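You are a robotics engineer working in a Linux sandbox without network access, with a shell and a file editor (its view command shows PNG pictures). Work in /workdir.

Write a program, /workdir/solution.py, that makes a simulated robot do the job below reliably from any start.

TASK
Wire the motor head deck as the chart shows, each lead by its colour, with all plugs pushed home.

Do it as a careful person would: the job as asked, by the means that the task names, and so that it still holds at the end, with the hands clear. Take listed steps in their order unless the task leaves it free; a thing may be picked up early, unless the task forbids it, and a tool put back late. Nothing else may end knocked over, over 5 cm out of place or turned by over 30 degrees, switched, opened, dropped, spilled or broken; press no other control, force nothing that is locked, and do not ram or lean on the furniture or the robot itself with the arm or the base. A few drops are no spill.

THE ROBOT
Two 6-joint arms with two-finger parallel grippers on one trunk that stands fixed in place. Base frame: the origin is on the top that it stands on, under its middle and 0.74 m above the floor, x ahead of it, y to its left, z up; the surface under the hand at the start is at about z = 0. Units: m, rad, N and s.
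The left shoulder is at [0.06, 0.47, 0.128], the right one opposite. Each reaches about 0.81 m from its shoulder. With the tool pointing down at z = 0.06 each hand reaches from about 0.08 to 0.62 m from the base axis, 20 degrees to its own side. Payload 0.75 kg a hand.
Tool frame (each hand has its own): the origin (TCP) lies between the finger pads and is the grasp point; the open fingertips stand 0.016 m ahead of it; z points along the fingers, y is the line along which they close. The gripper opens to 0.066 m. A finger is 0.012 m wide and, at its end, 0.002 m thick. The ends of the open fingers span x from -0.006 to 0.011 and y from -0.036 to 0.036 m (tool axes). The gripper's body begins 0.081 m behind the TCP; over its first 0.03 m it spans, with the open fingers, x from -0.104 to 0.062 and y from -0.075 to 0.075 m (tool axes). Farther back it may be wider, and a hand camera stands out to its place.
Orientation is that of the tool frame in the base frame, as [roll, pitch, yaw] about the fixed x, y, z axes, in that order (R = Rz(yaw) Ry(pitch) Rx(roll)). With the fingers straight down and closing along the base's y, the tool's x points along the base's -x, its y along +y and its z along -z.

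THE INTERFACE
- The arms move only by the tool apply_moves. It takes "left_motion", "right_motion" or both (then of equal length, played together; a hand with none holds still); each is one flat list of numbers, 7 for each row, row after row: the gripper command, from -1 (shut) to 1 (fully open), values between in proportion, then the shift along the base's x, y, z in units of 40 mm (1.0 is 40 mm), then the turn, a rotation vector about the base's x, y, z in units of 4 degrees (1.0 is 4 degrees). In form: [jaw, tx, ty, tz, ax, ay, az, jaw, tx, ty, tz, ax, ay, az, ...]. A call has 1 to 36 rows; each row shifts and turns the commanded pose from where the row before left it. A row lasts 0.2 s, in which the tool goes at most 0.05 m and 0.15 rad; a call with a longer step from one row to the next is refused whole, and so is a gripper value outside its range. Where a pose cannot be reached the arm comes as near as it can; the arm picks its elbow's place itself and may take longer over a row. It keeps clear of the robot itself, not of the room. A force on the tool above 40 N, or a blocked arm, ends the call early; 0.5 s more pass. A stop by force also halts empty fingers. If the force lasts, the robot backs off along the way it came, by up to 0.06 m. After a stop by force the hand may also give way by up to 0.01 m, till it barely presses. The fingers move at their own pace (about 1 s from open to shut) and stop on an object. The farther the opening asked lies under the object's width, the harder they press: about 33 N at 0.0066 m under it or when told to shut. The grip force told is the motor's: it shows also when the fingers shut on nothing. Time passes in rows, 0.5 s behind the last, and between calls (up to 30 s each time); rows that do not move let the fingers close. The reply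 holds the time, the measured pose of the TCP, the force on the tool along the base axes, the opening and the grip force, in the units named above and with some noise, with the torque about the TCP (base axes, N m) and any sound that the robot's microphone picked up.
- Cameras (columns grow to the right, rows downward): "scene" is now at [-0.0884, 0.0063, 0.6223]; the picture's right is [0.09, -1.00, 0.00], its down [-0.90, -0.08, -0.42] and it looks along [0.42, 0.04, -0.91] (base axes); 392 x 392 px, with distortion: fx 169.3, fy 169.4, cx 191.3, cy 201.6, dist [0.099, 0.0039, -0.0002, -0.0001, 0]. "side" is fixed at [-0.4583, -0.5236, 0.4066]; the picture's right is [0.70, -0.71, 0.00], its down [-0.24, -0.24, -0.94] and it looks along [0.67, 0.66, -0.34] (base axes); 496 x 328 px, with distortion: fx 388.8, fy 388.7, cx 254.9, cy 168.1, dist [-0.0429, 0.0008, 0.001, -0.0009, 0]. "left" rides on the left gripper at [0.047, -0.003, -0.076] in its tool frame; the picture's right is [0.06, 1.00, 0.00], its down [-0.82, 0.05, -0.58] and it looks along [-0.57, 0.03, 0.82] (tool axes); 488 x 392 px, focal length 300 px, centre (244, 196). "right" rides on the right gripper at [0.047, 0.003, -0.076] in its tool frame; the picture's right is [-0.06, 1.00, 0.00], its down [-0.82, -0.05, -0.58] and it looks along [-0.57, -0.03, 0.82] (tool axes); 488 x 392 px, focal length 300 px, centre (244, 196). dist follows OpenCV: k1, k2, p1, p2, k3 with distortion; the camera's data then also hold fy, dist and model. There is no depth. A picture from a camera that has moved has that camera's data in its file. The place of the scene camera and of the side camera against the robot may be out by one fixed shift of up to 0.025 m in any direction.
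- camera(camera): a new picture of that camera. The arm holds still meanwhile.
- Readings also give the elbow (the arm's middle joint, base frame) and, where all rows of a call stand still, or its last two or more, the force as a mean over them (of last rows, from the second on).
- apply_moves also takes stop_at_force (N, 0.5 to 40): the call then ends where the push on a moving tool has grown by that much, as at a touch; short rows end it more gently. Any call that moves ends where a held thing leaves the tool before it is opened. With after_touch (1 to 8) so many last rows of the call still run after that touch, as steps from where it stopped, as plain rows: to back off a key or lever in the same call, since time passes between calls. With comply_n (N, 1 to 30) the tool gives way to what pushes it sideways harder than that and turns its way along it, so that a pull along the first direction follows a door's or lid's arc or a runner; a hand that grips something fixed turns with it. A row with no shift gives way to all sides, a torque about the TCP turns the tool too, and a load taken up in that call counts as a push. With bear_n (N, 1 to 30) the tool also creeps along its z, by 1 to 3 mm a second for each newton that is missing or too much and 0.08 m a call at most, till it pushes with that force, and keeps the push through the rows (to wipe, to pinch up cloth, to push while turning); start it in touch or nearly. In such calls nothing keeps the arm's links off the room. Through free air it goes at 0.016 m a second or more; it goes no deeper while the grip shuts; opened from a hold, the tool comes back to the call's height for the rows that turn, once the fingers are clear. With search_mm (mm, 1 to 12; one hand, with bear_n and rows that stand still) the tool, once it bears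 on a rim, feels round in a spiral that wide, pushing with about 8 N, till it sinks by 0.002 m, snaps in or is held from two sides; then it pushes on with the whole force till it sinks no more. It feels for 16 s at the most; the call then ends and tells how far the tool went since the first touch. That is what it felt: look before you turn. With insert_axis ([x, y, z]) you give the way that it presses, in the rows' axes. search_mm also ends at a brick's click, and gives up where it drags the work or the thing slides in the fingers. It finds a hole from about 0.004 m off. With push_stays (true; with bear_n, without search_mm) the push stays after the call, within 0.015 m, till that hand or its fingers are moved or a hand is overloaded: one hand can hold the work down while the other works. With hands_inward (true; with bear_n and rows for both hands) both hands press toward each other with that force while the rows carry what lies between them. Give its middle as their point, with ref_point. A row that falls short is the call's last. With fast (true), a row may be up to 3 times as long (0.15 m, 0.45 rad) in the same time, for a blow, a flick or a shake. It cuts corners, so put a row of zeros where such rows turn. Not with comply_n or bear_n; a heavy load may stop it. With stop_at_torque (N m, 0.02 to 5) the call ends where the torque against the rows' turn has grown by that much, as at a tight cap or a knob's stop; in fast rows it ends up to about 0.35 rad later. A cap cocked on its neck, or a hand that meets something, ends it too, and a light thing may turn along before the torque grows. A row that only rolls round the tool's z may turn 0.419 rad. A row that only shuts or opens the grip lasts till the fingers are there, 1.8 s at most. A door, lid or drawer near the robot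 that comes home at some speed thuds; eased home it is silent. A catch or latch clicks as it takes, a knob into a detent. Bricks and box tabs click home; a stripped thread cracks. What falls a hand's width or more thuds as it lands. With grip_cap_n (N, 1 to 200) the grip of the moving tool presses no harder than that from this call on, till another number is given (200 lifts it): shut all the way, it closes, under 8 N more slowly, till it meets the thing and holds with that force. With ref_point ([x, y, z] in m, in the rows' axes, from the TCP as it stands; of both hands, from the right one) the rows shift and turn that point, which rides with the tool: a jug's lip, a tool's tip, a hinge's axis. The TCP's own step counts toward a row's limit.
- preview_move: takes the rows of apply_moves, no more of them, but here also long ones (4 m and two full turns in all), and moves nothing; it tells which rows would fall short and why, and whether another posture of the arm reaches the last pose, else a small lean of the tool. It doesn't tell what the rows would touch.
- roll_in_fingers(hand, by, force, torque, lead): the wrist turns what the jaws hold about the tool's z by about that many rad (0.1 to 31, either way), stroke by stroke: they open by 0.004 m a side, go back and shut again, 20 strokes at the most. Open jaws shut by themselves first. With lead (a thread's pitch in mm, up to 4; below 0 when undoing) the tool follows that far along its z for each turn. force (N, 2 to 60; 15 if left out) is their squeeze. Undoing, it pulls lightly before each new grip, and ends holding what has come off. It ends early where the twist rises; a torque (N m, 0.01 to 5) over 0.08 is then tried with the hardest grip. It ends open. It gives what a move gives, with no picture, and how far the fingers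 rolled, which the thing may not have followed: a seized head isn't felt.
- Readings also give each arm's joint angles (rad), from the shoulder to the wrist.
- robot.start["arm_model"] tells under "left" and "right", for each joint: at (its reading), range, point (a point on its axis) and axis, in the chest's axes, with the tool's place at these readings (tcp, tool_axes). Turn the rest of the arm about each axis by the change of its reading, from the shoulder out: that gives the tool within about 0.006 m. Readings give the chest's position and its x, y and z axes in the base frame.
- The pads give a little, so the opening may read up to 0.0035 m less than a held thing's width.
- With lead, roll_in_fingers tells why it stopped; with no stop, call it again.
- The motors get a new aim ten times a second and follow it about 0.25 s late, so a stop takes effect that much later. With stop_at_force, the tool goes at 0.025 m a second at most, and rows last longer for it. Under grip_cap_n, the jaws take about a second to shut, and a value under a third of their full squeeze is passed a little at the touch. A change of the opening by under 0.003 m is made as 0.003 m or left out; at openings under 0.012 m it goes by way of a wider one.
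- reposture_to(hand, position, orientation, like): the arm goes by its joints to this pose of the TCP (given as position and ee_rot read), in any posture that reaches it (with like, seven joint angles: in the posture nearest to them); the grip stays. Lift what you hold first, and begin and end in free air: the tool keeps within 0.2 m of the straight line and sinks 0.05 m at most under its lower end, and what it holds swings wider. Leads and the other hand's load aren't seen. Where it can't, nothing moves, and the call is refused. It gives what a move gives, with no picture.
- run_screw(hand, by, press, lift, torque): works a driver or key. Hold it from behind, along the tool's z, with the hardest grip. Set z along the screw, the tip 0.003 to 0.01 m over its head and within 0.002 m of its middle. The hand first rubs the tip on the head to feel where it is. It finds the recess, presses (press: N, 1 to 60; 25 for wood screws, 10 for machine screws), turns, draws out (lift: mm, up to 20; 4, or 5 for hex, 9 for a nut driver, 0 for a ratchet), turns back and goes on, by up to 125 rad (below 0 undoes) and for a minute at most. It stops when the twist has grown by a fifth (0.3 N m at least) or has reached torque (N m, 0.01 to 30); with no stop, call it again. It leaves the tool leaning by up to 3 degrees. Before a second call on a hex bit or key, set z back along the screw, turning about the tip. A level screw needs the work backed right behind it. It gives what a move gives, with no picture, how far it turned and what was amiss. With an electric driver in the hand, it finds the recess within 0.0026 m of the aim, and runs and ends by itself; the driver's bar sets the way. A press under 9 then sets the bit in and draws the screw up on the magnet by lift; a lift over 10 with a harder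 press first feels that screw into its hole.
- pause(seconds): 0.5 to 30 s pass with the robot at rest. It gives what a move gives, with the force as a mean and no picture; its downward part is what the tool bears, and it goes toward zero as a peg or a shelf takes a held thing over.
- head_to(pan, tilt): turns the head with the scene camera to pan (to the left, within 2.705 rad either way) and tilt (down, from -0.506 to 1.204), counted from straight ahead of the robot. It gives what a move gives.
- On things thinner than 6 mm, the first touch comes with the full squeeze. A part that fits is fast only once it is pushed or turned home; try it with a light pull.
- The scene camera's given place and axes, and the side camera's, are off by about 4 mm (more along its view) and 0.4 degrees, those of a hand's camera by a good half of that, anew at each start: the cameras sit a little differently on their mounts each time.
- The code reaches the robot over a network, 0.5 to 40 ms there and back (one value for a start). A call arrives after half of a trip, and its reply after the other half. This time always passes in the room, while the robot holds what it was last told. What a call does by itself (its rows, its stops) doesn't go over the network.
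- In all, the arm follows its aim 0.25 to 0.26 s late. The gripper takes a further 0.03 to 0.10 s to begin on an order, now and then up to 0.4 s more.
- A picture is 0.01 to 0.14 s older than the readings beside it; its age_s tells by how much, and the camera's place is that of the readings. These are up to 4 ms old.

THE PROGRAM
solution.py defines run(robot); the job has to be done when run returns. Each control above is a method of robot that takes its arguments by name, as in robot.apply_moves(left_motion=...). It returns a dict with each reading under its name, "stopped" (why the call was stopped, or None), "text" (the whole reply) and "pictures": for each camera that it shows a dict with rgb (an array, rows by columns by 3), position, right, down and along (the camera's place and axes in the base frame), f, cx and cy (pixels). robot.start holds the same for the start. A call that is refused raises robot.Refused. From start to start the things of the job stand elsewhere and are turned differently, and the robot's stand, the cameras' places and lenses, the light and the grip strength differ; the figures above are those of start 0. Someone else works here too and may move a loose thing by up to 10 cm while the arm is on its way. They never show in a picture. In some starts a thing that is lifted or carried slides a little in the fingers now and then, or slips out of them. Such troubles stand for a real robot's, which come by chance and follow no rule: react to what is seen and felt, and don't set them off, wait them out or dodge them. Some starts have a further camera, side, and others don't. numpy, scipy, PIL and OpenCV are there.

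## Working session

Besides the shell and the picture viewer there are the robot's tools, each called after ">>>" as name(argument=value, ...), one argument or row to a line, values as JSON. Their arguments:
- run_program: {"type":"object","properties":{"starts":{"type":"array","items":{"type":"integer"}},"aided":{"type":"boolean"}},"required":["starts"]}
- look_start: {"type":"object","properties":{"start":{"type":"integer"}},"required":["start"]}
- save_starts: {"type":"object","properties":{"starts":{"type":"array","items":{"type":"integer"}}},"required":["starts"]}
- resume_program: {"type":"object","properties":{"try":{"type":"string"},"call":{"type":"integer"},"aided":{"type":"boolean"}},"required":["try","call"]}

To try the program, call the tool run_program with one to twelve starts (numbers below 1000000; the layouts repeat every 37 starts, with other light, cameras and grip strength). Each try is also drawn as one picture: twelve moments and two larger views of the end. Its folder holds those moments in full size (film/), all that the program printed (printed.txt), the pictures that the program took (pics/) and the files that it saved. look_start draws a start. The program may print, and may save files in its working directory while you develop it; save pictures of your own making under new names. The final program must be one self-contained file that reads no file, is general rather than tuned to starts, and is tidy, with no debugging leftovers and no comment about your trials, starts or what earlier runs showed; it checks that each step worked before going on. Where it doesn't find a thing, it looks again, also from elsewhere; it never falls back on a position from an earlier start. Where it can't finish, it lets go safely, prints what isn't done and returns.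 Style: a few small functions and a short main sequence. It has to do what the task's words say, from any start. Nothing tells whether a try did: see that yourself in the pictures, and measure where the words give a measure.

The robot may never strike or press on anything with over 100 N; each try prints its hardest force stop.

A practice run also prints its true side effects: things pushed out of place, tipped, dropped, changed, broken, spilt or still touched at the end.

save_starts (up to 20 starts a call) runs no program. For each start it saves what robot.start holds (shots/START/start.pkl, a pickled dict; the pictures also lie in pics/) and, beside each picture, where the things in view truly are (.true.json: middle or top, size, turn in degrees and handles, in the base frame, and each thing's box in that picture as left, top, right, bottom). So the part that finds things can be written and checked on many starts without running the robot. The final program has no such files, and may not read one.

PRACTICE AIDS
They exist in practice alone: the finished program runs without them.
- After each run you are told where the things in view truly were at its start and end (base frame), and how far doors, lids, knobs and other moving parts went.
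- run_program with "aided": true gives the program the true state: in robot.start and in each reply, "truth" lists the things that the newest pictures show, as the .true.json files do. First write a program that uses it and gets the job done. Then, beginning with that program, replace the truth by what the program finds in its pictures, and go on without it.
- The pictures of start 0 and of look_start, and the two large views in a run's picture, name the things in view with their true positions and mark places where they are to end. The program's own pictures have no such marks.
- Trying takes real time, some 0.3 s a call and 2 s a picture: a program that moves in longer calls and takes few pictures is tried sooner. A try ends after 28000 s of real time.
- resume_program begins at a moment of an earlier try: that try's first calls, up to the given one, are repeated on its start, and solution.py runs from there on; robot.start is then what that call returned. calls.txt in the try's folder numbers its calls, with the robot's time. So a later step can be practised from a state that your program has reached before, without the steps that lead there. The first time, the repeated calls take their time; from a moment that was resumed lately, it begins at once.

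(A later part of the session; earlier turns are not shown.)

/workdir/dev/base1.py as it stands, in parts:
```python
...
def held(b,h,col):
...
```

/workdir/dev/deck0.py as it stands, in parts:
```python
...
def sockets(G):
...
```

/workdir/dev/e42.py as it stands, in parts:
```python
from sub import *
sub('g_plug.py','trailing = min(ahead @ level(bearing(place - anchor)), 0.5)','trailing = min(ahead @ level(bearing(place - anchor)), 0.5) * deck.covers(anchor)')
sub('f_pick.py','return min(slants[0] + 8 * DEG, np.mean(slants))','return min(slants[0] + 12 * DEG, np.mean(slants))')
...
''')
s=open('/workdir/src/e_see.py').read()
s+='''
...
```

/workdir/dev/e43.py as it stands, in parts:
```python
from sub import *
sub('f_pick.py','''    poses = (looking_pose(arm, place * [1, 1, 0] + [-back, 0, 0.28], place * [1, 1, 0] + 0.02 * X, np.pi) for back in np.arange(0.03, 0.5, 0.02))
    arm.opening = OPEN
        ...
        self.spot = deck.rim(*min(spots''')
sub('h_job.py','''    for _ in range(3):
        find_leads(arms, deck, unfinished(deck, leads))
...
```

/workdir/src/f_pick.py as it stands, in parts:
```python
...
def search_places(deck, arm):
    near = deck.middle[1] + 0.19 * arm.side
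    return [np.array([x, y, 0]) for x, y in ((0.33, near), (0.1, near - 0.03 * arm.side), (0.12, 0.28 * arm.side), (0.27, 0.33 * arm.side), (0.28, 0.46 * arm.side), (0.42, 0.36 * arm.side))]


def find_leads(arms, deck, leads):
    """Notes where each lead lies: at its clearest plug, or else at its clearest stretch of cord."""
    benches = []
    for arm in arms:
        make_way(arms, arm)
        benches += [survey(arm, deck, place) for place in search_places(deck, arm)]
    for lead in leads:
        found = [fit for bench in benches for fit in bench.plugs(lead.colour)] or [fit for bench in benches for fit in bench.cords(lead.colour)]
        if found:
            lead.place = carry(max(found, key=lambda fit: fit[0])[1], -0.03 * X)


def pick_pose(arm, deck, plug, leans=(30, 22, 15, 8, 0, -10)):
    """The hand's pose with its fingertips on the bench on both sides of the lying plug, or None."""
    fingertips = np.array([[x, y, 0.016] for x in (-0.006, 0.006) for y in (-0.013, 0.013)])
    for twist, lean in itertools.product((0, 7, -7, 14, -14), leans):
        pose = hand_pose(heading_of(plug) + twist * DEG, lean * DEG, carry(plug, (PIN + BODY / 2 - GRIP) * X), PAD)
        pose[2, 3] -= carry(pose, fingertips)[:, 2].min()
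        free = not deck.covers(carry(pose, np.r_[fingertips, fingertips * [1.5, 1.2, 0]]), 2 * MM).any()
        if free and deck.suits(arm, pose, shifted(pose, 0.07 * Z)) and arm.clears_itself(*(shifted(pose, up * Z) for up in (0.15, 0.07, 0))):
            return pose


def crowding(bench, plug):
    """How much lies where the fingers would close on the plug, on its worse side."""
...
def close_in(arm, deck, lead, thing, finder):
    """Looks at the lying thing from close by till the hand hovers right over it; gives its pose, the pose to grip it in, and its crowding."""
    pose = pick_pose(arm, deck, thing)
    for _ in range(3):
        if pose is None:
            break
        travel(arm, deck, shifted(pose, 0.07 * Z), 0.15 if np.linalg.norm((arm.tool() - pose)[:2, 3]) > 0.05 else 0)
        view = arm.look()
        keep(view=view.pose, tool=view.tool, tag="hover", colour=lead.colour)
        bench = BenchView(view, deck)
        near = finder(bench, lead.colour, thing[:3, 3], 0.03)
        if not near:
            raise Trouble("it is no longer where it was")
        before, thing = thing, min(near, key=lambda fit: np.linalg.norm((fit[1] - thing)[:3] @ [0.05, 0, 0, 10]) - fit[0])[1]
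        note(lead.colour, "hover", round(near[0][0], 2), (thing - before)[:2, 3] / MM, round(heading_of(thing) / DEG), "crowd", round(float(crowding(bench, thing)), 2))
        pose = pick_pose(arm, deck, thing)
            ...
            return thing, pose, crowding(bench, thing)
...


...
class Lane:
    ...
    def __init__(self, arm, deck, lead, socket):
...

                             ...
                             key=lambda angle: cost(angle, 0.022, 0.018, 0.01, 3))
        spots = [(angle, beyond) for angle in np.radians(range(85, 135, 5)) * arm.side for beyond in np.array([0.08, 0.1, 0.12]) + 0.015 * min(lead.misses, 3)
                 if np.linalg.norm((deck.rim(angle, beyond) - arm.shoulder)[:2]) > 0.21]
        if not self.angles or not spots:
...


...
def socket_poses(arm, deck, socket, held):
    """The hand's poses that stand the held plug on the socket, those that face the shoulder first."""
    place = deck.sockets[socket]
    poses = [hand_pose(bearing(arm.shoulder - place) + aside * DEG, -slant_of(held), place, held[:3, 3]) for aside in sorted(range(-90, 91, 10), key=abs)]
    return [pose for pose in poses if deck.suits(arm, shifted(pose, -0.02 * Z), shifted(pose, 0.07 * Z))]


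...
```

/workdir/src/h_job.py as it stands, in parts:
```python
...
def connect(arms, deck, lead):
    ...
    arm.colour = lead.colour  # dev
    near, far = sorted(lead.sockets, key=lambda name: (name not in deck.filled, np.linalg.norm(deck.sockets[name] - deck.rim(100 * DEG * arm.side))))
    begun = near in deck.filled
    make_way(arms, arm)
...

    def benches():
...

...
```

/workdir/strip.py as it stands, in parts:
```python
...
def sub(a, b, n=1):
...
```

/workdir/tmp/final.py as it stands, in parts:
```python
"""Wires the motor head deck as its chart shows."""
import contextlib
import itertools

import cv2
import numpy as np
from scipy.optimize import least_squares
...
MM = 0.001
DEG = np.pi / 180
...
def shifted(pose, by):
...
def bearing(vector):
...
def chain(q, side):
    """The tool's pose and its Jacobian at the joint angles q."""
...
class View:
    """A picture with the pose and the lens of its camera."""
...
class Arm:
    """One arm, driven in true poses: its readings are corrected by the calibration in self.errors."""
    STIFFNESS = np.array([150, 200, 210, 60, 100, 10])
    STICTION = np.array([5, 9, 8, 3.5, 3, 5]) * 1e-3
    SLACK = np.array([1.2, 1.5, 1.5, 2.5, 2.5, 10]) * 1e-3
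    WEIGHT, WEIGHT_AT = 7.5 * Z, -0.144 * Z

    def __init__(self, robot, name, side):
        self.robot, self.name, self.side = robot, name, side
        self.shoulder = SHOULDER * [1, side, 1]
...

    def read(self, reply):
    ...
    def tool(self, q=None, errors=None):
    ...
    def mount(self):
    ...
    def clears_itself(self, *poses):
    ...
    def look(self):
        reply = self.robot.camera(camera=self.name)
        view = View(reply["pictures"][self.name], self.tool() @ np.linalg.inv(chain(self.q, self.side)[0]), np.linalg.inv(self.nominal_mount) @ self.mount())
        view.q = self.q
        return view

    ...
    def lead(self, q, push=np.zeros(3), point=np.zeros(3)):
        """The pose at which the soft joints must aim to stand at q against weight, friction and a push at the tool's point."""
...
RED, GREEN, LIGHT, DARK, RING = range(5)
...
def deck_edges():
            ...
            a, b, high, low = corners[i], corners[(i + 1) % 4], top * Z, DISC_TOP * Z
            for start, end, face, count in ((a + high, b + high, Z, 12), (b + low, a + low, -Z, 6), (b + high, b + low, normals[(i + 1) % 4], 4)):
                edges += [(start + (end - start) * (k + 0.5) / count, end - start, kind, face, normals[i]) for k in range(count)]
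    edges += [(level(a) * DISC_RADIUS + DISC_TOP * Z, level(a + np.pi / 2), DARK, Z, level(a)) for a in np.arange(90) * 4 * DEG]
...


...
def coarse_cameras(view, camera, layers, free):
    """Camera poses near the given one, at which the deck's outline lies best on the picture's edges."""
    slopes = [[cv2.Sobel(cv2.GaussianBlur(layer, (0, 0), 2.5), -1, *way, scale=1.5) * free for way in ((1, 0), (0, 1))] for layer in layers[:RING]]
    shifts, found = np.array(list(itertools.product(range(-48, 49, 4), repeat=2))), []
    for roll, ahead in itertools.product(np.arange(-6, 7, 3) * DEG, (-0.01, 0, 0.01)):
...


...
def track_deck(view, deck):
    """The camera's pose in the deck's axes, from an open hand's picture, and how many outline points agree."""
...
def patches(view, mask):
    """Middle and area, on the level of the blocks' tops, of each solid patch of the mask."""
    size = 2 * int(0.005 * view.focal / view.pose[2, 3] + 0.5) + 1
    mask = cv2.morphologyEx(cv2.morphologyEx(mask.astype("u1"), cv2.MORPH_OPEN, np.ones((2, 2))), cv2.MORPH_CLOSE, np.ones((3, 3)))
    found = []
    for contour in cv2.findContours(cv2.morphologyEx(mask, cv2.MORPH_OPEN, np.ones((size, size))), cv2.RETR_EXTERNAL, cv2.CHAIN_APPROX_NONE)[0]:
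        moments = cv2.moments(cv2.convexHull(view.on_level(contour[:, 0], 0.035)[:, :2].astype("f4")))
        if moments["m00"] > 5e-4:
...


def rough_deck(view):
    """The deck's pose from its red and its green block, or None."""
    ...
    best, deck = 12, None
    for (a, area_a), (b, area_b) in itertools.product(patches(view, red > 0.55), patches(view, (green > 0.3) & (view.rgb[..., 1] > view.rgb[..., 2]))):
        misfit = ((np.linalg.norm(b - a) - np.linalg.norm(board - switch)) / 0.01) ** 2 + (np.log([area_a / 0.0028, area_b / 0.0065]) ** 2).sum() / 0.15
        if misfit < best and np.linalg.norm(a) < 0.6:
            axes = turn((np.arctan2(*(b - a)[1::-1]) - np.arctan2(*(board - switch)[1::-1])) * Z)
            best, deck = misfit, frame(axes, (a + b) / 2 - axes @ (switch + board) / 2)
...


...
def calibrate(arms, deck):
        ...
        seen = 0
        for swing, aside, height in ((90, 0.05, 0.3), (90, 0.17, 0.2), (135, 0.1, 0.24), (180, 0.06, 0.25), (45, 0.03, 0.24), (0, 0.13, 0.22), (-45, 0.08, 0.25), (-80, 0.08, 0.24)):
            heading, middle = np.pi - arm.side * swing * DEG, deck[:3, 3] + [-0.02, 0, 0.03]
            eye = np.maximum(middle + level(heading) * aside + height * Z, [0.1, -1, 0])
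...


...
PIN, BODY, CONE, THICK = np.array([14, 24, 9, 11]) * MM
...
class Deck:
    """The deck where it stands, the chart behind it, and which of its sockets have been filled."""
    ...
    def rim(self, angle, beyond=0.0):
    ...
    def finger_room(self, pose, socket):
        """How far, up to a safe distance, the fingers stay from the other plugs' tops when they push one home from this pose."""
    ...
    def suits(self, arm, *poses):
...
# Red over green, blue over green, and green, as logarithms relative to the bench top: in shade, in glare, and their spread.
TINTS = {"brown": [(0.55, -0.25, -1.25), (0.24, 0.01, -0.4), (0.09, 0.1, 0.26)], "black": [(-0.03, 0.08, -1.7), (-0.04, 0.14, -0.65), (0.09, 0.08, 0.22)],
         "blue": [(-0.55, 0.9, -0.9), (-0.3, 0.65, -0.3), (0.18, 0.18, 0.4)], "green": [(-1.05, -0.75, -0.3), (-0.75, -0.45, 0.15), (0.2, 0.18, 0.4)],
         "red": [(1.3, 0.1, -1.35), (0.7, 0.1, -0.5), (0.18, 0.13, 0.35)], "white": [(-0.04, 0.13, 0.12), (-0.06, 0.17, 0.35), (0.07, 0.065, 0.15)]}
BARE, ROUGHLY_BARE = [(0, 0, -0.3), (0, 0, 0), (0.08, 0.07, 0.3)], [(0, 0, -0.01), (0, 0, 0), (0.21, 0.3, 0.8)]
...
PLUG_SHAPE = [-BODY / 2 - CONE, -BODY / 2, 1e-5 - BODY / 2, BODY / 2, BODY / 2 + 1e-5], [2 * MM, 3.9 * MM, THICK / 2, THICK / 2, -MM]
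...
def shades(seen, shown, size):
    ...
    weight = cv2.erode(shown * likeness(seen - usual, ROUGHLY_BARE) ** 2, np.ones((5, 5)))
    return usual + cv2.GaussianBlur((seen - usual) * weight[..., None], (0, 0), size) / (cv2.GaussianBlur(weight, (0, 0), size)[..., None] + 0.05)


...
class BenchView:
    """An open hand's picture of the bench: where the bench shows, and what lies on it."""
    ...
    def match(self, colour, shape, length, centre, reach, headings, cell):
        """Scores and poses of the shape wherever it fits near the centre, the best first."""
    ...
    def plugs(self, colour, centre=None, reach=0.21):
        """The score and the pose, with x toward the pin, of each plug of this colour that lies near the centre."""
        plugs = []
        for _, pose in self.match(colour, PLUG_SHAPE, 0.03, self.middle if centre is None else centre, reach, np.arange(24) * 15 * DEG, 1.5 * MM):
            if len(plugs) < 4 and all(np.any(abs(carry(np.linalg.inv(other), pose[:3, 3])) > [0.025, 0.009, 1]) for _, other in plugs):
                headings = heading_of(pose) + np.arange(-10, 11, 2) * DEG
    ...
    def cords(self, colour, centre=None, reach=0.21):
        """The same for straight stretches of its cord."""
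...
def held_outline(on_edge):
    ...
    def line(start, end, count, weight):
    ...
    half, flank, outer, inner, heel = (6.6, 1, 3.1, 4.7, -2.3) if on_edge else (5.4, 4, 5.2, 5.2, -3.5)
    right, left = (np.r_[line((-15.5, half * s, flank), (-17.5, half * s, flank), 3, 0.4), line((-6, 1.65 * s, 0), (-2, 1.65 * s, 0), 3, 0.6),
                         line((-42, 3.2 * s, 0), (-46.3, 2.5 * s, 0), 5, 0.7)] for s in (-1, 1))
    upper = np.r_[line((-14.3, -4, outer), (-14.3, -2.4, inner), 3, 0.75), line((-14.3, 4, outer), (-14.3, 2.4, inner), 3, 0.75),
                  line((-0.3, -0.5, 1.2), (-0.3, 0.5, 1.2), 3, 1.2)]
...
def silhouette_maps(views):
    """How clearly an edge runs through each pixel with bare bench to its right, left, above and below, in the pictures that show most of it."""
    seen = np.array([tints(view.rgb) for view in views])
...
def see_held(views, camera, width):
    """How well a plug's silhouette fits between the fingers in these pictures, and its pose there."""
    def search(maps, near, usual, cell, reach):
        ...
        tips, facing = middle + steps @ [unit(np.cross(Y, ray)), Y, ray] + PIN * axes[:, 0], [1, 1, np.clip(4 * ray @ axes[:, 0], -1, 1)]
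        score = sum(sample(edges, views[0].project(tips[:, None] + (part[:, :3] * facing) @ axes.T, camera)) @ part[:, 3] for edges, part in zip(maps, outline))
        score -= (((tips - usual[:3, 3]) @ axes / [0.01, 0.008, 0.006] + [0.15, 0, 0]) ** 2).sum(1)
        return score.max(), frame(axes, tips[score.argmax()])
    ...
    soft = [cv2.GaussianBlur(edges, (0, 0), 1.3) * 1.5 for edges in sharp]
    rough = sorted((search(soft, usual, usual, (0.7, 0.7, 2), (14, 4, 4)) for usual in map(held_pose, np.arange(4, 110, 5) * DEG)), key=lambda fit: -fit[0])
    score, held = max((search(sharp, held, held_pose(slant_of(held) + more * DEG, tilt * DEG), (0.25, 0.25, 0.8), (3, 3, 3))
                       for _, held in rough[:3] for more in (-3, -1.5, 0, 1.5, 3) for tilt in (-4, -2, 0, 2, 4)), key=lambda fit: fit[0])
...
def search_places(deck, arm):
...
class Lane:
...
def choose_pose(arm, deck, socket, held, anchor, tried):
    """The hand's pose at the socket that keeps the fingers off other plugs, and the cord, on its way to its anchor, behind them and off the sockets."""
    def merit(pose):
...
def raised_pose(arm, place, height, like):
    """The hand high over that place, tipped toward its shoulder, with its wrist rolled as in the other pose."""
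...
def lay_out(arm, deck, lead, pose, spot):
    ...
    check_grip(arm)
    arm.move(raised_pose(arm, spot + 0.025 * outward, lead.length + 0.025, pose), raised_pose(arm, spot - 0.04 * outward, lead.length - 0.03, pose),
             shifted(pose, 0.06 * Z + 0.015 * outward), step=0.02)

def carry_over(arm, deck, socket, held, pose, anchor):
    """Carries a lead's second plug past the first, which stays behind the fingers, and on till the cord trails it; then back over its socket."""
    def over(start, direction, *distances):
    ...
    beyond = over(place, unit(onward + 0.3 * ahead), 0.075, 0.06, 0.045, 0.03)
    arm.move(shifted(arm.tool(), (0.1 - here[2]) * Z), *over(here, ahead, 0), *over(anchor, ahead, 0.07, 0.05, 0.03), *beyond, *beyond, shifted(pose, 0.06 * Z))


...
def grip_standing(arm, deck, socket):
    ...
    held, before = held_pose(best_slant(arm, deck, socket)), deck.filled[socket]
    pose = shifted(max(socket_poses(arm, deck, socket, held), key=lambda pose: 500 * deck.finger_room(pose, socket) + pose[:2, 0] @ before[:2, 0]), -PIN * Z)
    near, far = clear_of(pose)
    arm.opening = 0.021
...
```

```bash
cd /workdir/dev; cat > e44.py <<'EOF'
from sub import *
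sub('b_arm.py','''        reply = self.robot.camera(camera=self.name)
        view = View(reply["pictures"][self.name], self.tool() @ np.linalg.inv(chain(self.q, self.side)[0]), np.linalg.inv(self.nominal_mount) @ self.mount())
''','''        picture = self.robot.camera(camera=self.name)["pictures"][self.name]
        view = View(picture, self.tool() @ np.linalg.inv(chain(self.q, self.side)[0]), np.linalg.inv(self.nominal_mount) @ self.mount())
''')
sub('c_deck.py','''            for start, end, face, count in ((a + high, b + high, Z, 12), (b + low, a + low, -Z, 6), (b + high, b + low, normals[(i + 1) % 4], 4)):
''','''            lines = (a + high, b + high, Z, 12), (b + low, a + low, -Z, 6), (b + high, b + low, normals[(i + 1) % 4], 4)
            for start, end, face, count in lines:
''')
sub('c_deck.py','''    slopes = [[cv2.Sobel(cv2.GaussianBlur(layer, (0, 0), 2.5), -1, *way, scale=1.5) * free for way in ((1, 0), (0, 1))] for layer in layers[:RING]]
''','''    blurred = [cv2.GaussianBlur(layer, (0, 0), 2.5) for layer in layers[:RING]]
    slopes = [[cv2.Sobel(layer, -1, *way, scale=1.5) * free for way in ((1, 0), (0, 1))] for layer in blurred]
''')
sub('c_deck.py','''    mask = cv2.morphologyEx(cv2.morphologyEx(mask.astype("u1"), cv2.MORPH_OPEN, np.ones((2, 2))), cv2.MORPH_CLOSE, np.ones((3, 3)))
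    found = []
    for contour in cv2.findContours(cv2.morphologyEx(mask, cv2.MORPH_OPEN, np.ones((size, size))), cv2.RETR_EXTERNAL, cv2.CHAIN_APPROX_NONE)[0]:
''','''    for operation, width in ((cv2.MORPH_OPEN, 2), (cv2.MORPH_CLOSE, 3), (cv2.MORPH_OPEN, size)):
        mask = cv2.morphologyEx(mask.astype("u1"), operation, np.ones((width, width)))
    found = []
    for contour in cv2.findContours(mask, cv2.RETR_EXTERNAL, cv2.CHAIN_APPROX_NONE)[0]:
''')
sub('c_deck.py','''    for (a, area_a), (b, area_b) in itertools.product(patches(view, red > 0.55), patches(view, (green > 0.3) & (view.rgb[..., 1] > view.rgb[..., 2]))):
        misfit = ((np.linalg.norm(b - a) - np.linalg.norm(board - switch)) / 0.01) ** 2 + (np.log([area_a / 0.0028, area_b / 0.0065]) ** 2).sum() / 0.15
''','''    reds, greens = patches(view, red > 0.55), patches(view, (green > 0.3) & (view.rgb[..., 1] > view.rgb[..., 2]))
    for (a, area_a), (b, area_b) in itertools.product(reds, greens):
        misfit = ((np.linalg.norm(b - a) - np.linalg.norm(board - switch)) / 0.01) ** 2
        misfit += (np.log([area_a / 0.0028, area_b / 0.0065]) ** 2).sum() / 0.15
''')
sub('c_deck.py','''(np.arctan2(*(b - a)[1::-1]) - np.arctan2(*(board - switch)[1::-1]))''','''(bearing(b - a) - bearing(board - switch))''')
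sub('d_cal.py','''        for swing, aside, height in ((90, 0.05, 0.3), (90, 0.17, 0.2), (135, 0.1, 0.24), (180, 0.06, 0.25), (45, 0.03, 0.24), (0, 0.13, 0.22), (-45, 0.08, 0.25), (-80, 0.08, 0.24)):
''','''        for swing, aside, height in VIEWPOINTS:
''')
sub('d_cal.py','''calibration

def looking_pose''','''calibration

# Where a hand looks at the deck from: its swing in degrees, how far beside the deck's middle, and how high.
VIEWPOINTS = [(90, 0.05, 0.3), (90, 0.17, 0.2), (135, 0.1, 0.24), (180, 0.06, 0.25),
              (45, 0.03, 0.24), (0, 0.13, 0.22), (-45, 0.08, 0.25), (-80, 0.08, 0.24)]


def looking_pose''')
sub('e_see.py','''], "black"''','''],
         "black"''')
sub('e_see.py','''], "green"''','''],
         "green"''')
sub('e_see.py','''], "white"''','''],
         "white"''')
sub('e_see.py','''    return usual + cv2.GaussianBlur((seen - usual) * weight[..., None], (0, 0), size) / (cv2.GaussianBlur(weight, (0, 0), size)[..., None] + 0.05)
''','''    total = cv2.GaussianBlur(weight, (0, 0), size)[..., None] + 0.05
    return usual + cv2.GaussianBlur((seen - usual) * weight[..., None], (0, 0), size) / total
''')
sub('e_see.py','''        plugs = []
        for _, pose in self.match(colour, PLUG_SHAPE, 0.03, self.middle if centre is None else centre, reach, np.arange(24) * 15 * DEG, 1.5 * MM):
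''','''        plugs, centre = [], self.middle if centre is None else centre
        for _, pose in self.match(colour, PLUG_SHAPE, 0.03, centre, reach, np.arange(24) * 15 * DEG, 1.5 * MM):
''')
sub('e_see.py','''3, 0.4), line((-6, 1.65 * s, 0), (-2, 1.65 * s, 0), 3, 0.6),
''','''3, 0.4),
                         line((-6, 1.65 * s, 0), (-2, 1.65 * s, 0), 3, 0.6),
''')
sub('e_see.py','''How clearly an edge runs through each pixel with bare bench to its right, left, above and below, in the pictures that show most of it.''','''How clearly each pixel has an edge with bare bench to its right, left, above and below, in the pictures that show most bench.''')
sub('e_see.py','''@ part[:, 3] for edges, part in zip(maps, outline))''','''@ part[:, 3]
                    for edges, part in zip(maps, outline))''')
sub('e_see.py','''    rough = sorted((search(soft, usual, usual, (0.7, 0.7, 2), (14, 4, 4)) for usual in map(held_pose, np.arange(4, 110, 5) * DEG)), key=lambda fit: -fit[0])
''','''    rough = [search(soft, usual, usual, (0.7, 0.7, 2), (14, 4, 4)) for usual in map(held_pose, np.arange(4, 110, 5) * DEG)]
    rough.sort(key=lambda fit: -fit[0])
''')
sub('f_pick.py','''    near = deck.middle[1] + 0.19 * arm.side
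    return [np.array([x, y, 0]) for x, y in ((0.33, near), (0.1, near - 0.03 * arm.side), (0.12, 0.28 * arm.side), (0.27, 0.33 * arm.side), (0.28, 0.46 * arm.side), (0.42, 0.36 * arm.side))]
''','''    """Places on this arm's side whose pictures together cover the bench."""
    near = deck.middle[1] * arm.side + 0.19
    places = (0.33, near), (0.1, near - 0.03), (0.12, 0.28), (0.27, 0.33), (0.28, 0.46), (0.42, 0.36)
    return [np.array([x, y * arm.side, 0]) for x, y in places]
''')
sub('f_pick.py','''        found = [fit for bench in benches for fit in bench.plugs(lead.colour)] or [fit for bench in benches for fit in bench.cords(lead.colour)]
''','''        found = [fit for bench in benches for fit in bench.plugs(lead.colour)]
        found = found or [fit for bench in benches for fit in bench.cords(lead.colour)]
''')
sub('f_pick.py','''        if free and deck.suits(arm, pose, shifted(pose, 0.07 * Z)) and arm.clears_itself(*(shifted(pose, up * Z) for up in (0.15, 0.07, 0))):
''','''        high, low = shifted(pose, 0.15 * Z), shifted(pose, 0.07 * Z)
        if free and deck.suits(arm, pose, low) and arm.clears_itself(high, low, pose):
''')
sub('f_pick.py','''Looks at the lying thing from close by till the hand hovers right over it; gives its pose, the pose to grip it in, and its crowding.''','''Looks at the lying thing from close by till the hand is right over it; gives its pose, the pose to grip it in, and its crowding.''')
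sub('f_pick.py','''        spots = [(angle, beyond) for angle in np.radians(range(85, 135, 5)) * arm.side for beyond in np.array([0.08, 0.1, 0.12]) + 0.015 * min(lead.misses, 3)
''','''        distances = np.array([0.08, 0.1, 0.12]) + 0.015 * min(lead.misses, 3)
        spots = [(angle, beyond) for angle in np.radians(range(85, 135, 5)) * arm.side for beyond in distances
''')
sub('f_pick.py','''place, held[:3, 3]) for aside in sorted(range(-90''','''place, held[:3, 3])
             for aside in sorted(range(-90''')
sub('g_plug.py','''The hand's pose at the socket that keeps the fingers off other plugs, and the cord, on its way to its anchor, behind them and off the sockets.''','''The hand's pose at the socket that keeps the fingers off other plugs, and the cord, up to its anchor, off the empty sockets.''')
sub('g_plug.py','''lead.length + 0.025, pose), raised_pose(arm, spot - 0.04 * outward, lead.length - 0.03, pose),
             shifted''','''lead.length + 0.025, pose),
             raised_pose(arm, spot - 0.04 * outward, lead.length - 0.03, pose), shifted''')
sub('g_plug.py','''Carries a lead's second plug past the first, which stays behind the fingers, and on till the cord trails it; then back over its socket.''','''Carries a lead's second plug past the first and on till the cord trails it, then back over its socket.''')
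sub('g_plug.py','''*over(anchor, ahead, 0.07, 0.05, 0.03), *beyond, *beyond,''','''*over(anchor, ahead, 0.07, 0.05, 0.03),
             *beyond, *beyond,''')
sub('g_plug.py','''    pose = shifted(max(socket_poses(arm, deck, socket, held), key=lambda pose: 500 * deck.finger_room(pose, socket) + pose[:2, 0] @ before[:2, 0]), -PIN * Z)
''','''    poses = socket_poses(arm, deck, socket, held)
    pose = shifted(max(poses, key=lambda pose: 500 * deck.finger_room(pose, socket) + pose[:2, 0] @ before[:2, 0]), -PIN * Z)
''')
sub('h_job.py','''    near, far = sorted(lead.sockets, key=lambda name: (name not in deck.filled, np.linalg.norm(deck.sockets[name] - deck.rim(100 * DEG * arm.side))))
''','''    rim = deck.rim(100 * DEG * arm.side)
    near, far = sorted(lead.sockets, key=lambda name: (name not in deck.filled, np.linalg.norm(deck.sockets[name] - rim)))
''')
sub('a_kin.py','''"""Wires the motor head deck as its chart shows."""
''','''"""Wires the motor head deck as its chart shows.

The hands calibrate themselves on the deck, read the chart and look for the leads. Each plug is taken from the bench,
turned upright in the fingers against the deck's rim, felt into its socket and pushed till it snaps home.
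"""
''')
EOF
python3 e44.py; cd /workdir; python3 strip.py tmp/final.py; python3 -m py_compile tmp/final.py; awk '{ if (length($0)>140) print NR": "$0 }' tmp/final.py; sed -n '/carrying a plug to its socket/,$p' tmp/final.py; cat dev/off.py | head -30
```

```text
# ---------------------------------------------------------------- carrying a plug to its socket

def gap(points, *line):
    """The least distance, seen from above, between the points and a line with corners."""
    along = np.concatenate([np.linspace(a, b, 40) for a, b in zip(line, line[1:])])
    return min((np.linalg.norm((along - point)[:, :2], axis=1).min() for point in points), default=1)


def choose_pose(arm, deck, socket, held, anchor, tried):
    """The hand's pose at the socket that keeps the fingers off other plugs, and the cord, up to its anchor, off the empty sockets."""
    def merit(pose):
        ahead = level(heading_of(pose))
        loop, again = place - 0.03 * ahead, sum(ahead @ level(heading_of(other)) > 0.8 for other in tried)
        cord_room = min(gap(empty, place, loop, anchor), 0.015) + 2 * min(gap([place], loop, anchor), 0.026)
        trailing = min(ahead @ level(bearing(place - anchor)), 0.5) * deck.covers(anchor)
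        strain = (1 - ahead @ level(bearing(arm.shoulder - place))) ** 2
        return 10 * deck.finger_room(pose, socket) + cord_room + 0.012 * (trailing - strain) - 0.04 * again

    place, empty = deck.sockets[socket], [other for name, other in deck.sockets.items() if name not in {*deck.filled, socket}]
    return max(socket_poses(arm, deck, socket, held), key=merit)


def raised_pose(arm, place, height, like):
    """The hand high over that place, tipped toward its shoulder, with its wrist rolled as in the other pose."""
    for lower, lean in itertools.product((0, 0.03, 0.06), (30, 45, 60)):
        pose = hand_pose(bearing(arm.shoulder - place), -lean * DEG, np.r_[place[:2], height - lower], PAD)
        if arm.reaches(pose):
            return arm.tool(np.r_[arm.joints(pose)[:5], arm.joints(like)[5]])
    raise Trouble("the lead cannot be lifted high enough")


def lay_out(arm, deck, lead, pose, spot):
    """Lifts the lead till it hangs free, and lays its other plug down at the spot, pin outward, on the way to the pose."""
    outward, start = unit((spot - pose[:3, 3]) * [1, 1, 0]), arm.tool()[:3, 3]
    spot = spot + 0.04 * level(heading_of(pose))
    if deck.covers(start):
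        arm.move(raised_pose(arm, start, lead.length + 0.11, pose), step=0.02)
    arm.move(raised_pose(arm, spot + 0.025 * outward, lead.length + 0.08, pose), step=0.025)
    arm.play(rest=5)
    check_grip(arm)
    arm.move(raised_pose(arm, spot + 0.025 * outward, lead.length + 0.025, pose),
             raised_pose(arm, spot - 0.04 * outward, lead.length - 0.03, pose), shifted(pose, 0.06 * Z + 0.015 * outward), step=0.02)


def carry_over(arm, deck, socket, held, pose, anchor):
    """Carries a lead's second plug past the first and on till the cord trails it, then back over its socket."""
    def over(start, direction, *distances):
        stops = (shifted(pose, np.r_[(start + far * direction)[:2], 0.11] - place) for far in distances)
        return [stop for stop in stops if deck.suits(arm, stop)][:1]

    place, here, ahead = deck.sockets[socket], carry(arm.tool(), held[:3, 3]), level(heading_of(pose))
    onward = level(bearing(place - anchor))
    beyond = over(place, unit(onward + 0.3 * ahead), 0.075, 0.06, 0.045, 0.03)
    arm.move(shifted(arm.tool(), (0.1 - here[2]) * Z), *over(here, ahead, 0), *over(anchor, ahead, 0.07, 0.05, 0.03),
             *beyond, *beyond, shifted(pose, 0.06 * Z))


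# ---------------------------------------------------------------- plugging in and out

def depth(arm, deck, socket, tip):
    return deck.sockets[socket][2] - carry(arm.tool(), tip)[2]


def sweep(arm, pose, *heights):
    """Lowers the plug over the socket to each height in turn, and leads it round there to push cords out from under it."""
    circle = [0 * X, *(0.013 * level(angle) for angle in np.linspace(0, 2.4 * np.pi, 13) + heading_of(pose)), 0 * X]
    arm.move(*(shifted(pose, height * Z + aside) for height in heights for aside in circle))


def probe(arm, deck, socket, tip, pose):
    """Sets the pin down at the pose and leans on it lightly; tells whether it sinks in."""
    for height in (0.009, 0.006, 0.003):
        arm.move(shifted(pose, height * Z))
    arm.press([shifted(pose, -MM * Z)], 0 * Z, tip)
    for push in (7, 7, 8, 10, 12):
        before = depth(arm, deck, socket, tip)
        arm.press([arm.tool()], -push * Z, tip)
        if depth(arm, deck, socket, tip) > 0.005 or depth(arm, deck, socket, tip) < before + MM and arm.force[2] > 7.5:
            break
    return depth(arm, deck, socket, tip) > 0.004


def feel_for_socket(arm, deck, socket, held, pose):
    """Looks for the hole and probes there till the pin goes in; tells whether it did."""
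    tip, place = held[:3, 3], deck.sockets[socket]
    sweep(arm, pose, 0.045, 0.034, 0.024)
    arm.move(shifted(pose, 0.014 * Z))
    check_grip(arm)
    clear, hole = see_hole(arm.look(), place)
    aim = (hole if clear > 0.6 else place) - place
    sweep(arm, shifted(pose, aim), 0.014, 0.004)
    return any(probe(arm, deck, socket, tip, shifted(pose, aim + turn(heading_of(pose) * Z)[:, :2] @ aside * MM))
               for aside in ((0, 0), (0, 0), (-1.5, 0), (1.5, 0), (0, 1.3), (0, -1.3), (-3, 0), (3, 0), (0, 0)))


def push_home(arm, deck, socket, tip):
    """Pushes straight down, harder and harder, till the plug has snapped in and is seated; tells whether it did."""
    home, push = shifted(arm.tool(), (depth(arm, deck, socket, tip) - PIN) * Z), -8 * Z
    for _ in range(9):
        enough = 20 if "snap" in arm.heard else 35
        if not arm.press([home], push, tip):
            break
        if arm.force[2] > enough or depth(arm, deck, socket, tip) > PIN + 0.006:
            break
        push = push + 0.5 * arm.force * [1, 1, 0] - min(7, 37 - arm.force[2]) * Z
    arm.press([arm.tool()], -2 * Z, tip)
    return "snap" in arm.heard


def clear_of(pose):
    """The way of the open fingers from a standing plug."""
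    return shifted(pose, 0.025 * Z - 0.02 * pose[:3, 2]), shifted(pose, 0.06 * Z - 0.04 * pose[:3, 2])


def let_go(arm):
    arm.grip(0.02)
    arm.move(*clear_of(arm.tool()))


def pull_out(arm, deck, socket, tip):
    """Pulls the held plug straight up, harder and harder, till it is free."""
    start = arm.tool()
    for pull in range(4, 36, 7):
        if depth(arm, deck, socket, tip) > 0.005:
            arm.press([shifted(start, 0.004 * Z)], pull * Z, tip)
    arm.press([shifted(start, 0.035 * Z)], 0 * Z, tip, step=0.02)
    arm.retrim()


def grip_standing(arm, deck, socket):
    """Grips the plug that stands in the socket; gives the place of its tip in the hand."""
    held, before = held_pose(best_slant(arm, deck, socket)), deck.filled[socket]
    poses = socket_poses(arm, deck, socket, held)
    pose = shifted(max(poses, key=lambda pose: 500 * deck.finger_room(pose, socket) + pose[:2, 0] @ before[:2, 0]), -PIN * Z)
    near, far = clear_of(pose)
    arm.opening = 0.021
    travel(arm, deck, far, 0.17)
    arm.settle(near, PAD)
    arm.press([pose], 0 * Z, PAD, step=0.01)
    arm.grip(0, 3)
    if not 0.0085 < arm.width < 0.013:
        let_go(arm)
        raise Trouble(f"the plug in {socket} could not be gripped")
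    return carry(np.linalg.inv(arm.tool()), deck.sockets[socket] - PIN * Z) * [1, 0, 1]


def unplug(arm, deck, socket):
    """Takes a plug out of its socket again; one that will not come is pushed back home."""
    arm.heard = ""
    for _ in range(3):
        pull_out(arm, deck, socket, grip_standing(arm, deck, socket))
        if "pop" in arm.heard:
            del deck.filled[socket]
            return
        let_go(arm)
    push_home(arm, deck, socket, grip_standing(arm, deck, socket))
    let_go(arm)
    raise Trouble(f"the plug did not come out of {socket}")


def plug_in(arm, deck, lead, socket, held, lane):
    """Brings the held plug into the socket and lets go of it once it is home."""
    first, tried = [deck.sockets[name] for name in lead.sockets if name in deck.filled], []
    for attempt in range(5):
        check_grip(arm)
        if attempt:
            held = measure_held(arm, deck, lane.angles[0])
        held = stand_up(arm, deck, socket, held, lane.angles)
        pose = choose_pose(arm, deck, socket, held, first[0] if first else lane.spot, tried)
        if first:
            carry_over(arm, deck, socket, held, pose, first[0])
        else:
            lay_out(arm, deck, lead, pose, lane.spot)
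        lead.place, arm.heard = lane.spot, ""
        ready = feel_for_socket(arm, deck, socket, held, pose) and not (attempt < 3 and cord_at_foot(arm.look(), arm.tool(), held))
        if ready and push_home(arm, deck, socket, held[:3, 3]):
            deck.filled[socket] = pose
            return let_go(arm)
        pull_out(arm, deck, socket, held[:3, 3])
        tried.append(pose)
    raise Trouble(f"the plug did not go into {socket}")


def lay_down(arm, deck, spot):
    """Puts what the hand may hold on the bench at the spot, and lifts the hand."""
    if arm.opening == 0 and arm.width > 0.001:
        outward = unit(spot - deck.middle)
        pose = hand_pose(bearing(outward), 15 * DEG, spot - 0.02 * outward + 0.04 * Z)
        travel(arm, deck, pose, 0.14 if deck.covers(arm.tool()[:3, 3]) else 0.08)
    arm.grip(0.025)
    rise(arm, 0.15)


# ---------------------------------------------------------------- the job

def connect(arms, deck, lead):
    """Puts one more plug of this lead into a socket, or brings the lead to where that can be done."""
    arm = arms[int(lead.place[1] < deck.middle[1])]
    rim = deck.rim(100 * DEG * arm.side)
    near, far = sorted(lead.sockets, key=lambda name: (name not in deck.filled, np.linalg.norm(deck.sockets[name] - rim)))
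    begun = near in deck.filled
    make_way(arms, arm)
    lane = Lane(arm, deck, lead, near)
    places = [lead.place, *sorted(search_places(deck, arm), key=lambda place: np.linalg.norm(place - lead.place))[:2 if begun else 6]]

    def benches():
        return itertools.chain([lane.bench], (survey(arm, deck, place) for place in places))

    plug = find_loose(arm, deck, lead, benches(), BenchView.plugs) if lead.misses % 4 < 3 else None
    try:
        if plug is not None:
            lead.place = carry(plug, -0.03 * X)
            plug_in(arm, deck, lead, far if begun else near, take(arm, deck, lead, plug), lane)
        elif begun:
            unplug(arm, deck, near)
            plug_in(arm, deck, lead, near, measure_held(arm, deck, lane.angles[0]), lane)
        elif (cord := find_loose(arm, deck, lead, benches(), BenchView.cords)) is not None:
            shift_lead(arm, deck, lead, cord, lane.spot)
        else:
            lead.place = None
            find_leads(arms, deck, [lead])
            raise Trouble("it was not where it had been")
        lead.misses = lead.misses + 1 if plug is None else 0
    finally:
        lay_down(arm, deck, lane.spot)


def unfinished(deck, leads):
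    return [lead for lead in leads if not set(lead.sockets) <= set(deck.filled)]


def wire(arms, deck, lead):
    """Works on one lead till both its plugs are home, a few tries at most."""
    for _ in range(9):
        try:
            if unfinished(deck, [lead]) and lead.place is not None:
                connect(arms, deck, lead)
        except Trouble as trouble:
            print(f"The {lead.colour} lead needs another try: {trouble}.")
            lead.misses += 1


def check_sockets(arms, deck):
    """Looks at the deck from four places; a socket whose hole shows twice has lost its plug."""
    holes = []
    for arm, back in itertools.product(arms, (0.06, 0.01)):
        make_way(arms, arm)
        arm.opening = OPEN
        travel(arm, deck, looking_pose(arm, deck.middle + [-back, 0.03 * arm.side, 0.28], deck.middle + [-0.03, 0, 0.04], np.pi), 0.2)
        view = arm.look()
        holes += [name for name, place in deck.sockets.items() if see_hole(view, place)[0] > 0.82]
    deck.filled = {name: pose for name, pose in deck.filled.items() if holes.count(name) < 2}


def in_order(deck, leads):
    """The side of the longest lead, whose cord will lie over most sockets, comes last; on each side, what lies in the way comes first."""
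    def rank(lead):
        x, y, _ = deck.local(lead.place)
        return y * deck.local(max(leads, key=lambda other: other.length).place)[1] > 0, np.hypot(x / 2, abs(y) - DISC_RADIUS)

    return sorted(leads, key=rank)


def wire_deck(arms, deck, leads):
    """Wires the leads, and comes back to any that is left."""
    for _ in range(3):
        try:
            find_leads(arms, deck, unfinished(deck, leads))
            for lead in in_order(deck, [lead for lead in unfinished(deck, leads) if lead.place is not None]):
                wire(arms, deck, lead)
            check_sockets(arms, deck)
            if not unfinished(deck, leads):
                return
        except Trouble as trouble:
            print(f"Looking again: {trouble}.")
    empty = [name for name in SOCKETS if name not in deck.filled]
    raise Trouble("no plug is home in " + ", ".join(empty) if empty else "the sockets could not be checked")


def run(robot):
    arms = [Arm(robot, "left", 1), Arm(robot, "right", -1)]
    try:
        make_way(arms)
        deck = Deck(calibrate(arms, find_deck(robot)))
        leads = [Lead(colour, sockets, deck) for colour, sockets in read_chart(arms, deck).items()]
        wire_deck(arms, deck, leads)
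        print("Done: every plug has snapped home as the chart shows.")
    except (Trouble, robot.Refused) as trouble:
        print(f"Not done: {trouble}.")
    with contextlib.suppress(Trouble, robot.Refused):
        make_way(arms)
import glob,sys
sys.path.insert(0,'/workdir'); sys.path.insert(0,'/workdir/dev')
_g=globals(); _n=__name__; __name__='offline'
for f in sorted(glob.glob('/workdir/src/[a-y]_*.py'))+['/workdir/dev/log.py']:
    exec(compile(open(f).read(),f,'exec'),_g)
__name__=_n
from lg import *
from mont import mont as _mont
def show(ims,cols=3,scale=1,out='/workdir/tmp/a.png'):
    _mont([np.ascontiguousarray(i[...,::-1]) if i.ndim==3 else cv2.cvtColor(i,cv2.COLOR_GRAY2BGR) for i in ims],out,cols,scale)
```

```bash
cd /workdir; cp tmp/final.py solution.py; cp -r src src_v10; cat > tmp/cmp.py <<'EOF'
import importlib.util, pickle, glob, numpy as np, cv2
def load(p,n):
    s=importlib.util.spec_from_file_location(n,p); m=importlib.util.module_from_spec(s); s.loader.exec_module(m); return m
new=load('/workdir/solution.py','new')
import types
old=types.ModuleType('old'); exec("".join(open(f).read() for f in sorted(glob.glob('/workdir/src_v9/[a-y]_*.py'))),old.__dict__); old.note=old.keep=lambda *a,**k:None
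L=pickle.load(open('/workdir/runs/044_start43/log.pkl','rb'))
def pic(l):
    p=dict(list(l['reply']['pictures'].values())[0]); p['rgb']=cv2.imdecode(p['rgb'],1); return p
cams=[(i,l) for i,l in enumerate(L) if l.get('call')=='camera']
print([np.abs(old.rough_deck(old.View(pic(cams[0][1])))-new.rough_deck(new.View(pic(cams[0][1])))).max()])
deck=[l for l in L if 'deck' in l][0]['deck']
a,b=(m.track_deck(m.View(pic(cams[1][1])),deck) for m in (old,new)); print(a[0],b[0],abs(a[1]-b[1]).max())
def view(m,i):
    v=m.View(pic(L[i-1])); v.pose=L[i]['view']; return v
i=[i for i,l in enumerate(L) if l.get('tag')=='survey'][0]
for c in new.TINTS:
    print(c,[[round(float(s),3) for s,_ in m.BenchView(view(m,i),m.Deck(deck)).plugs(c)] for m in (old,new)])
I=[i for i,l in enumerate(L) if l.get('tag')=='pivoted'][:2]
print([m.see_held([view(m,i) for i in I],L[I[0]]['mount'],0.01)[0] for m in (old,new)])
for side in (1,-1):
    arm=types.SimpleNamespace(side=side); print(abs(np.array(old.search_places(old.Deck(deck),arm))-new.search_places(new.Deck(deck),arm)).max())
EOF
python3 tmp/cmp.py
```

```text
[np.float64(0.0)]
167.50298710788695 167.50298710788695 0.0
brown [[0.891], [0.891]]
black [[], []]
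blue [[0.935, 0.937], [0.935, 0.937]]
green [[], []]
red [[], []]
white [[], []]
[np.float64(5.7206692195694275), np.float64(5.7206692195694275)]
0.0
0.0
```

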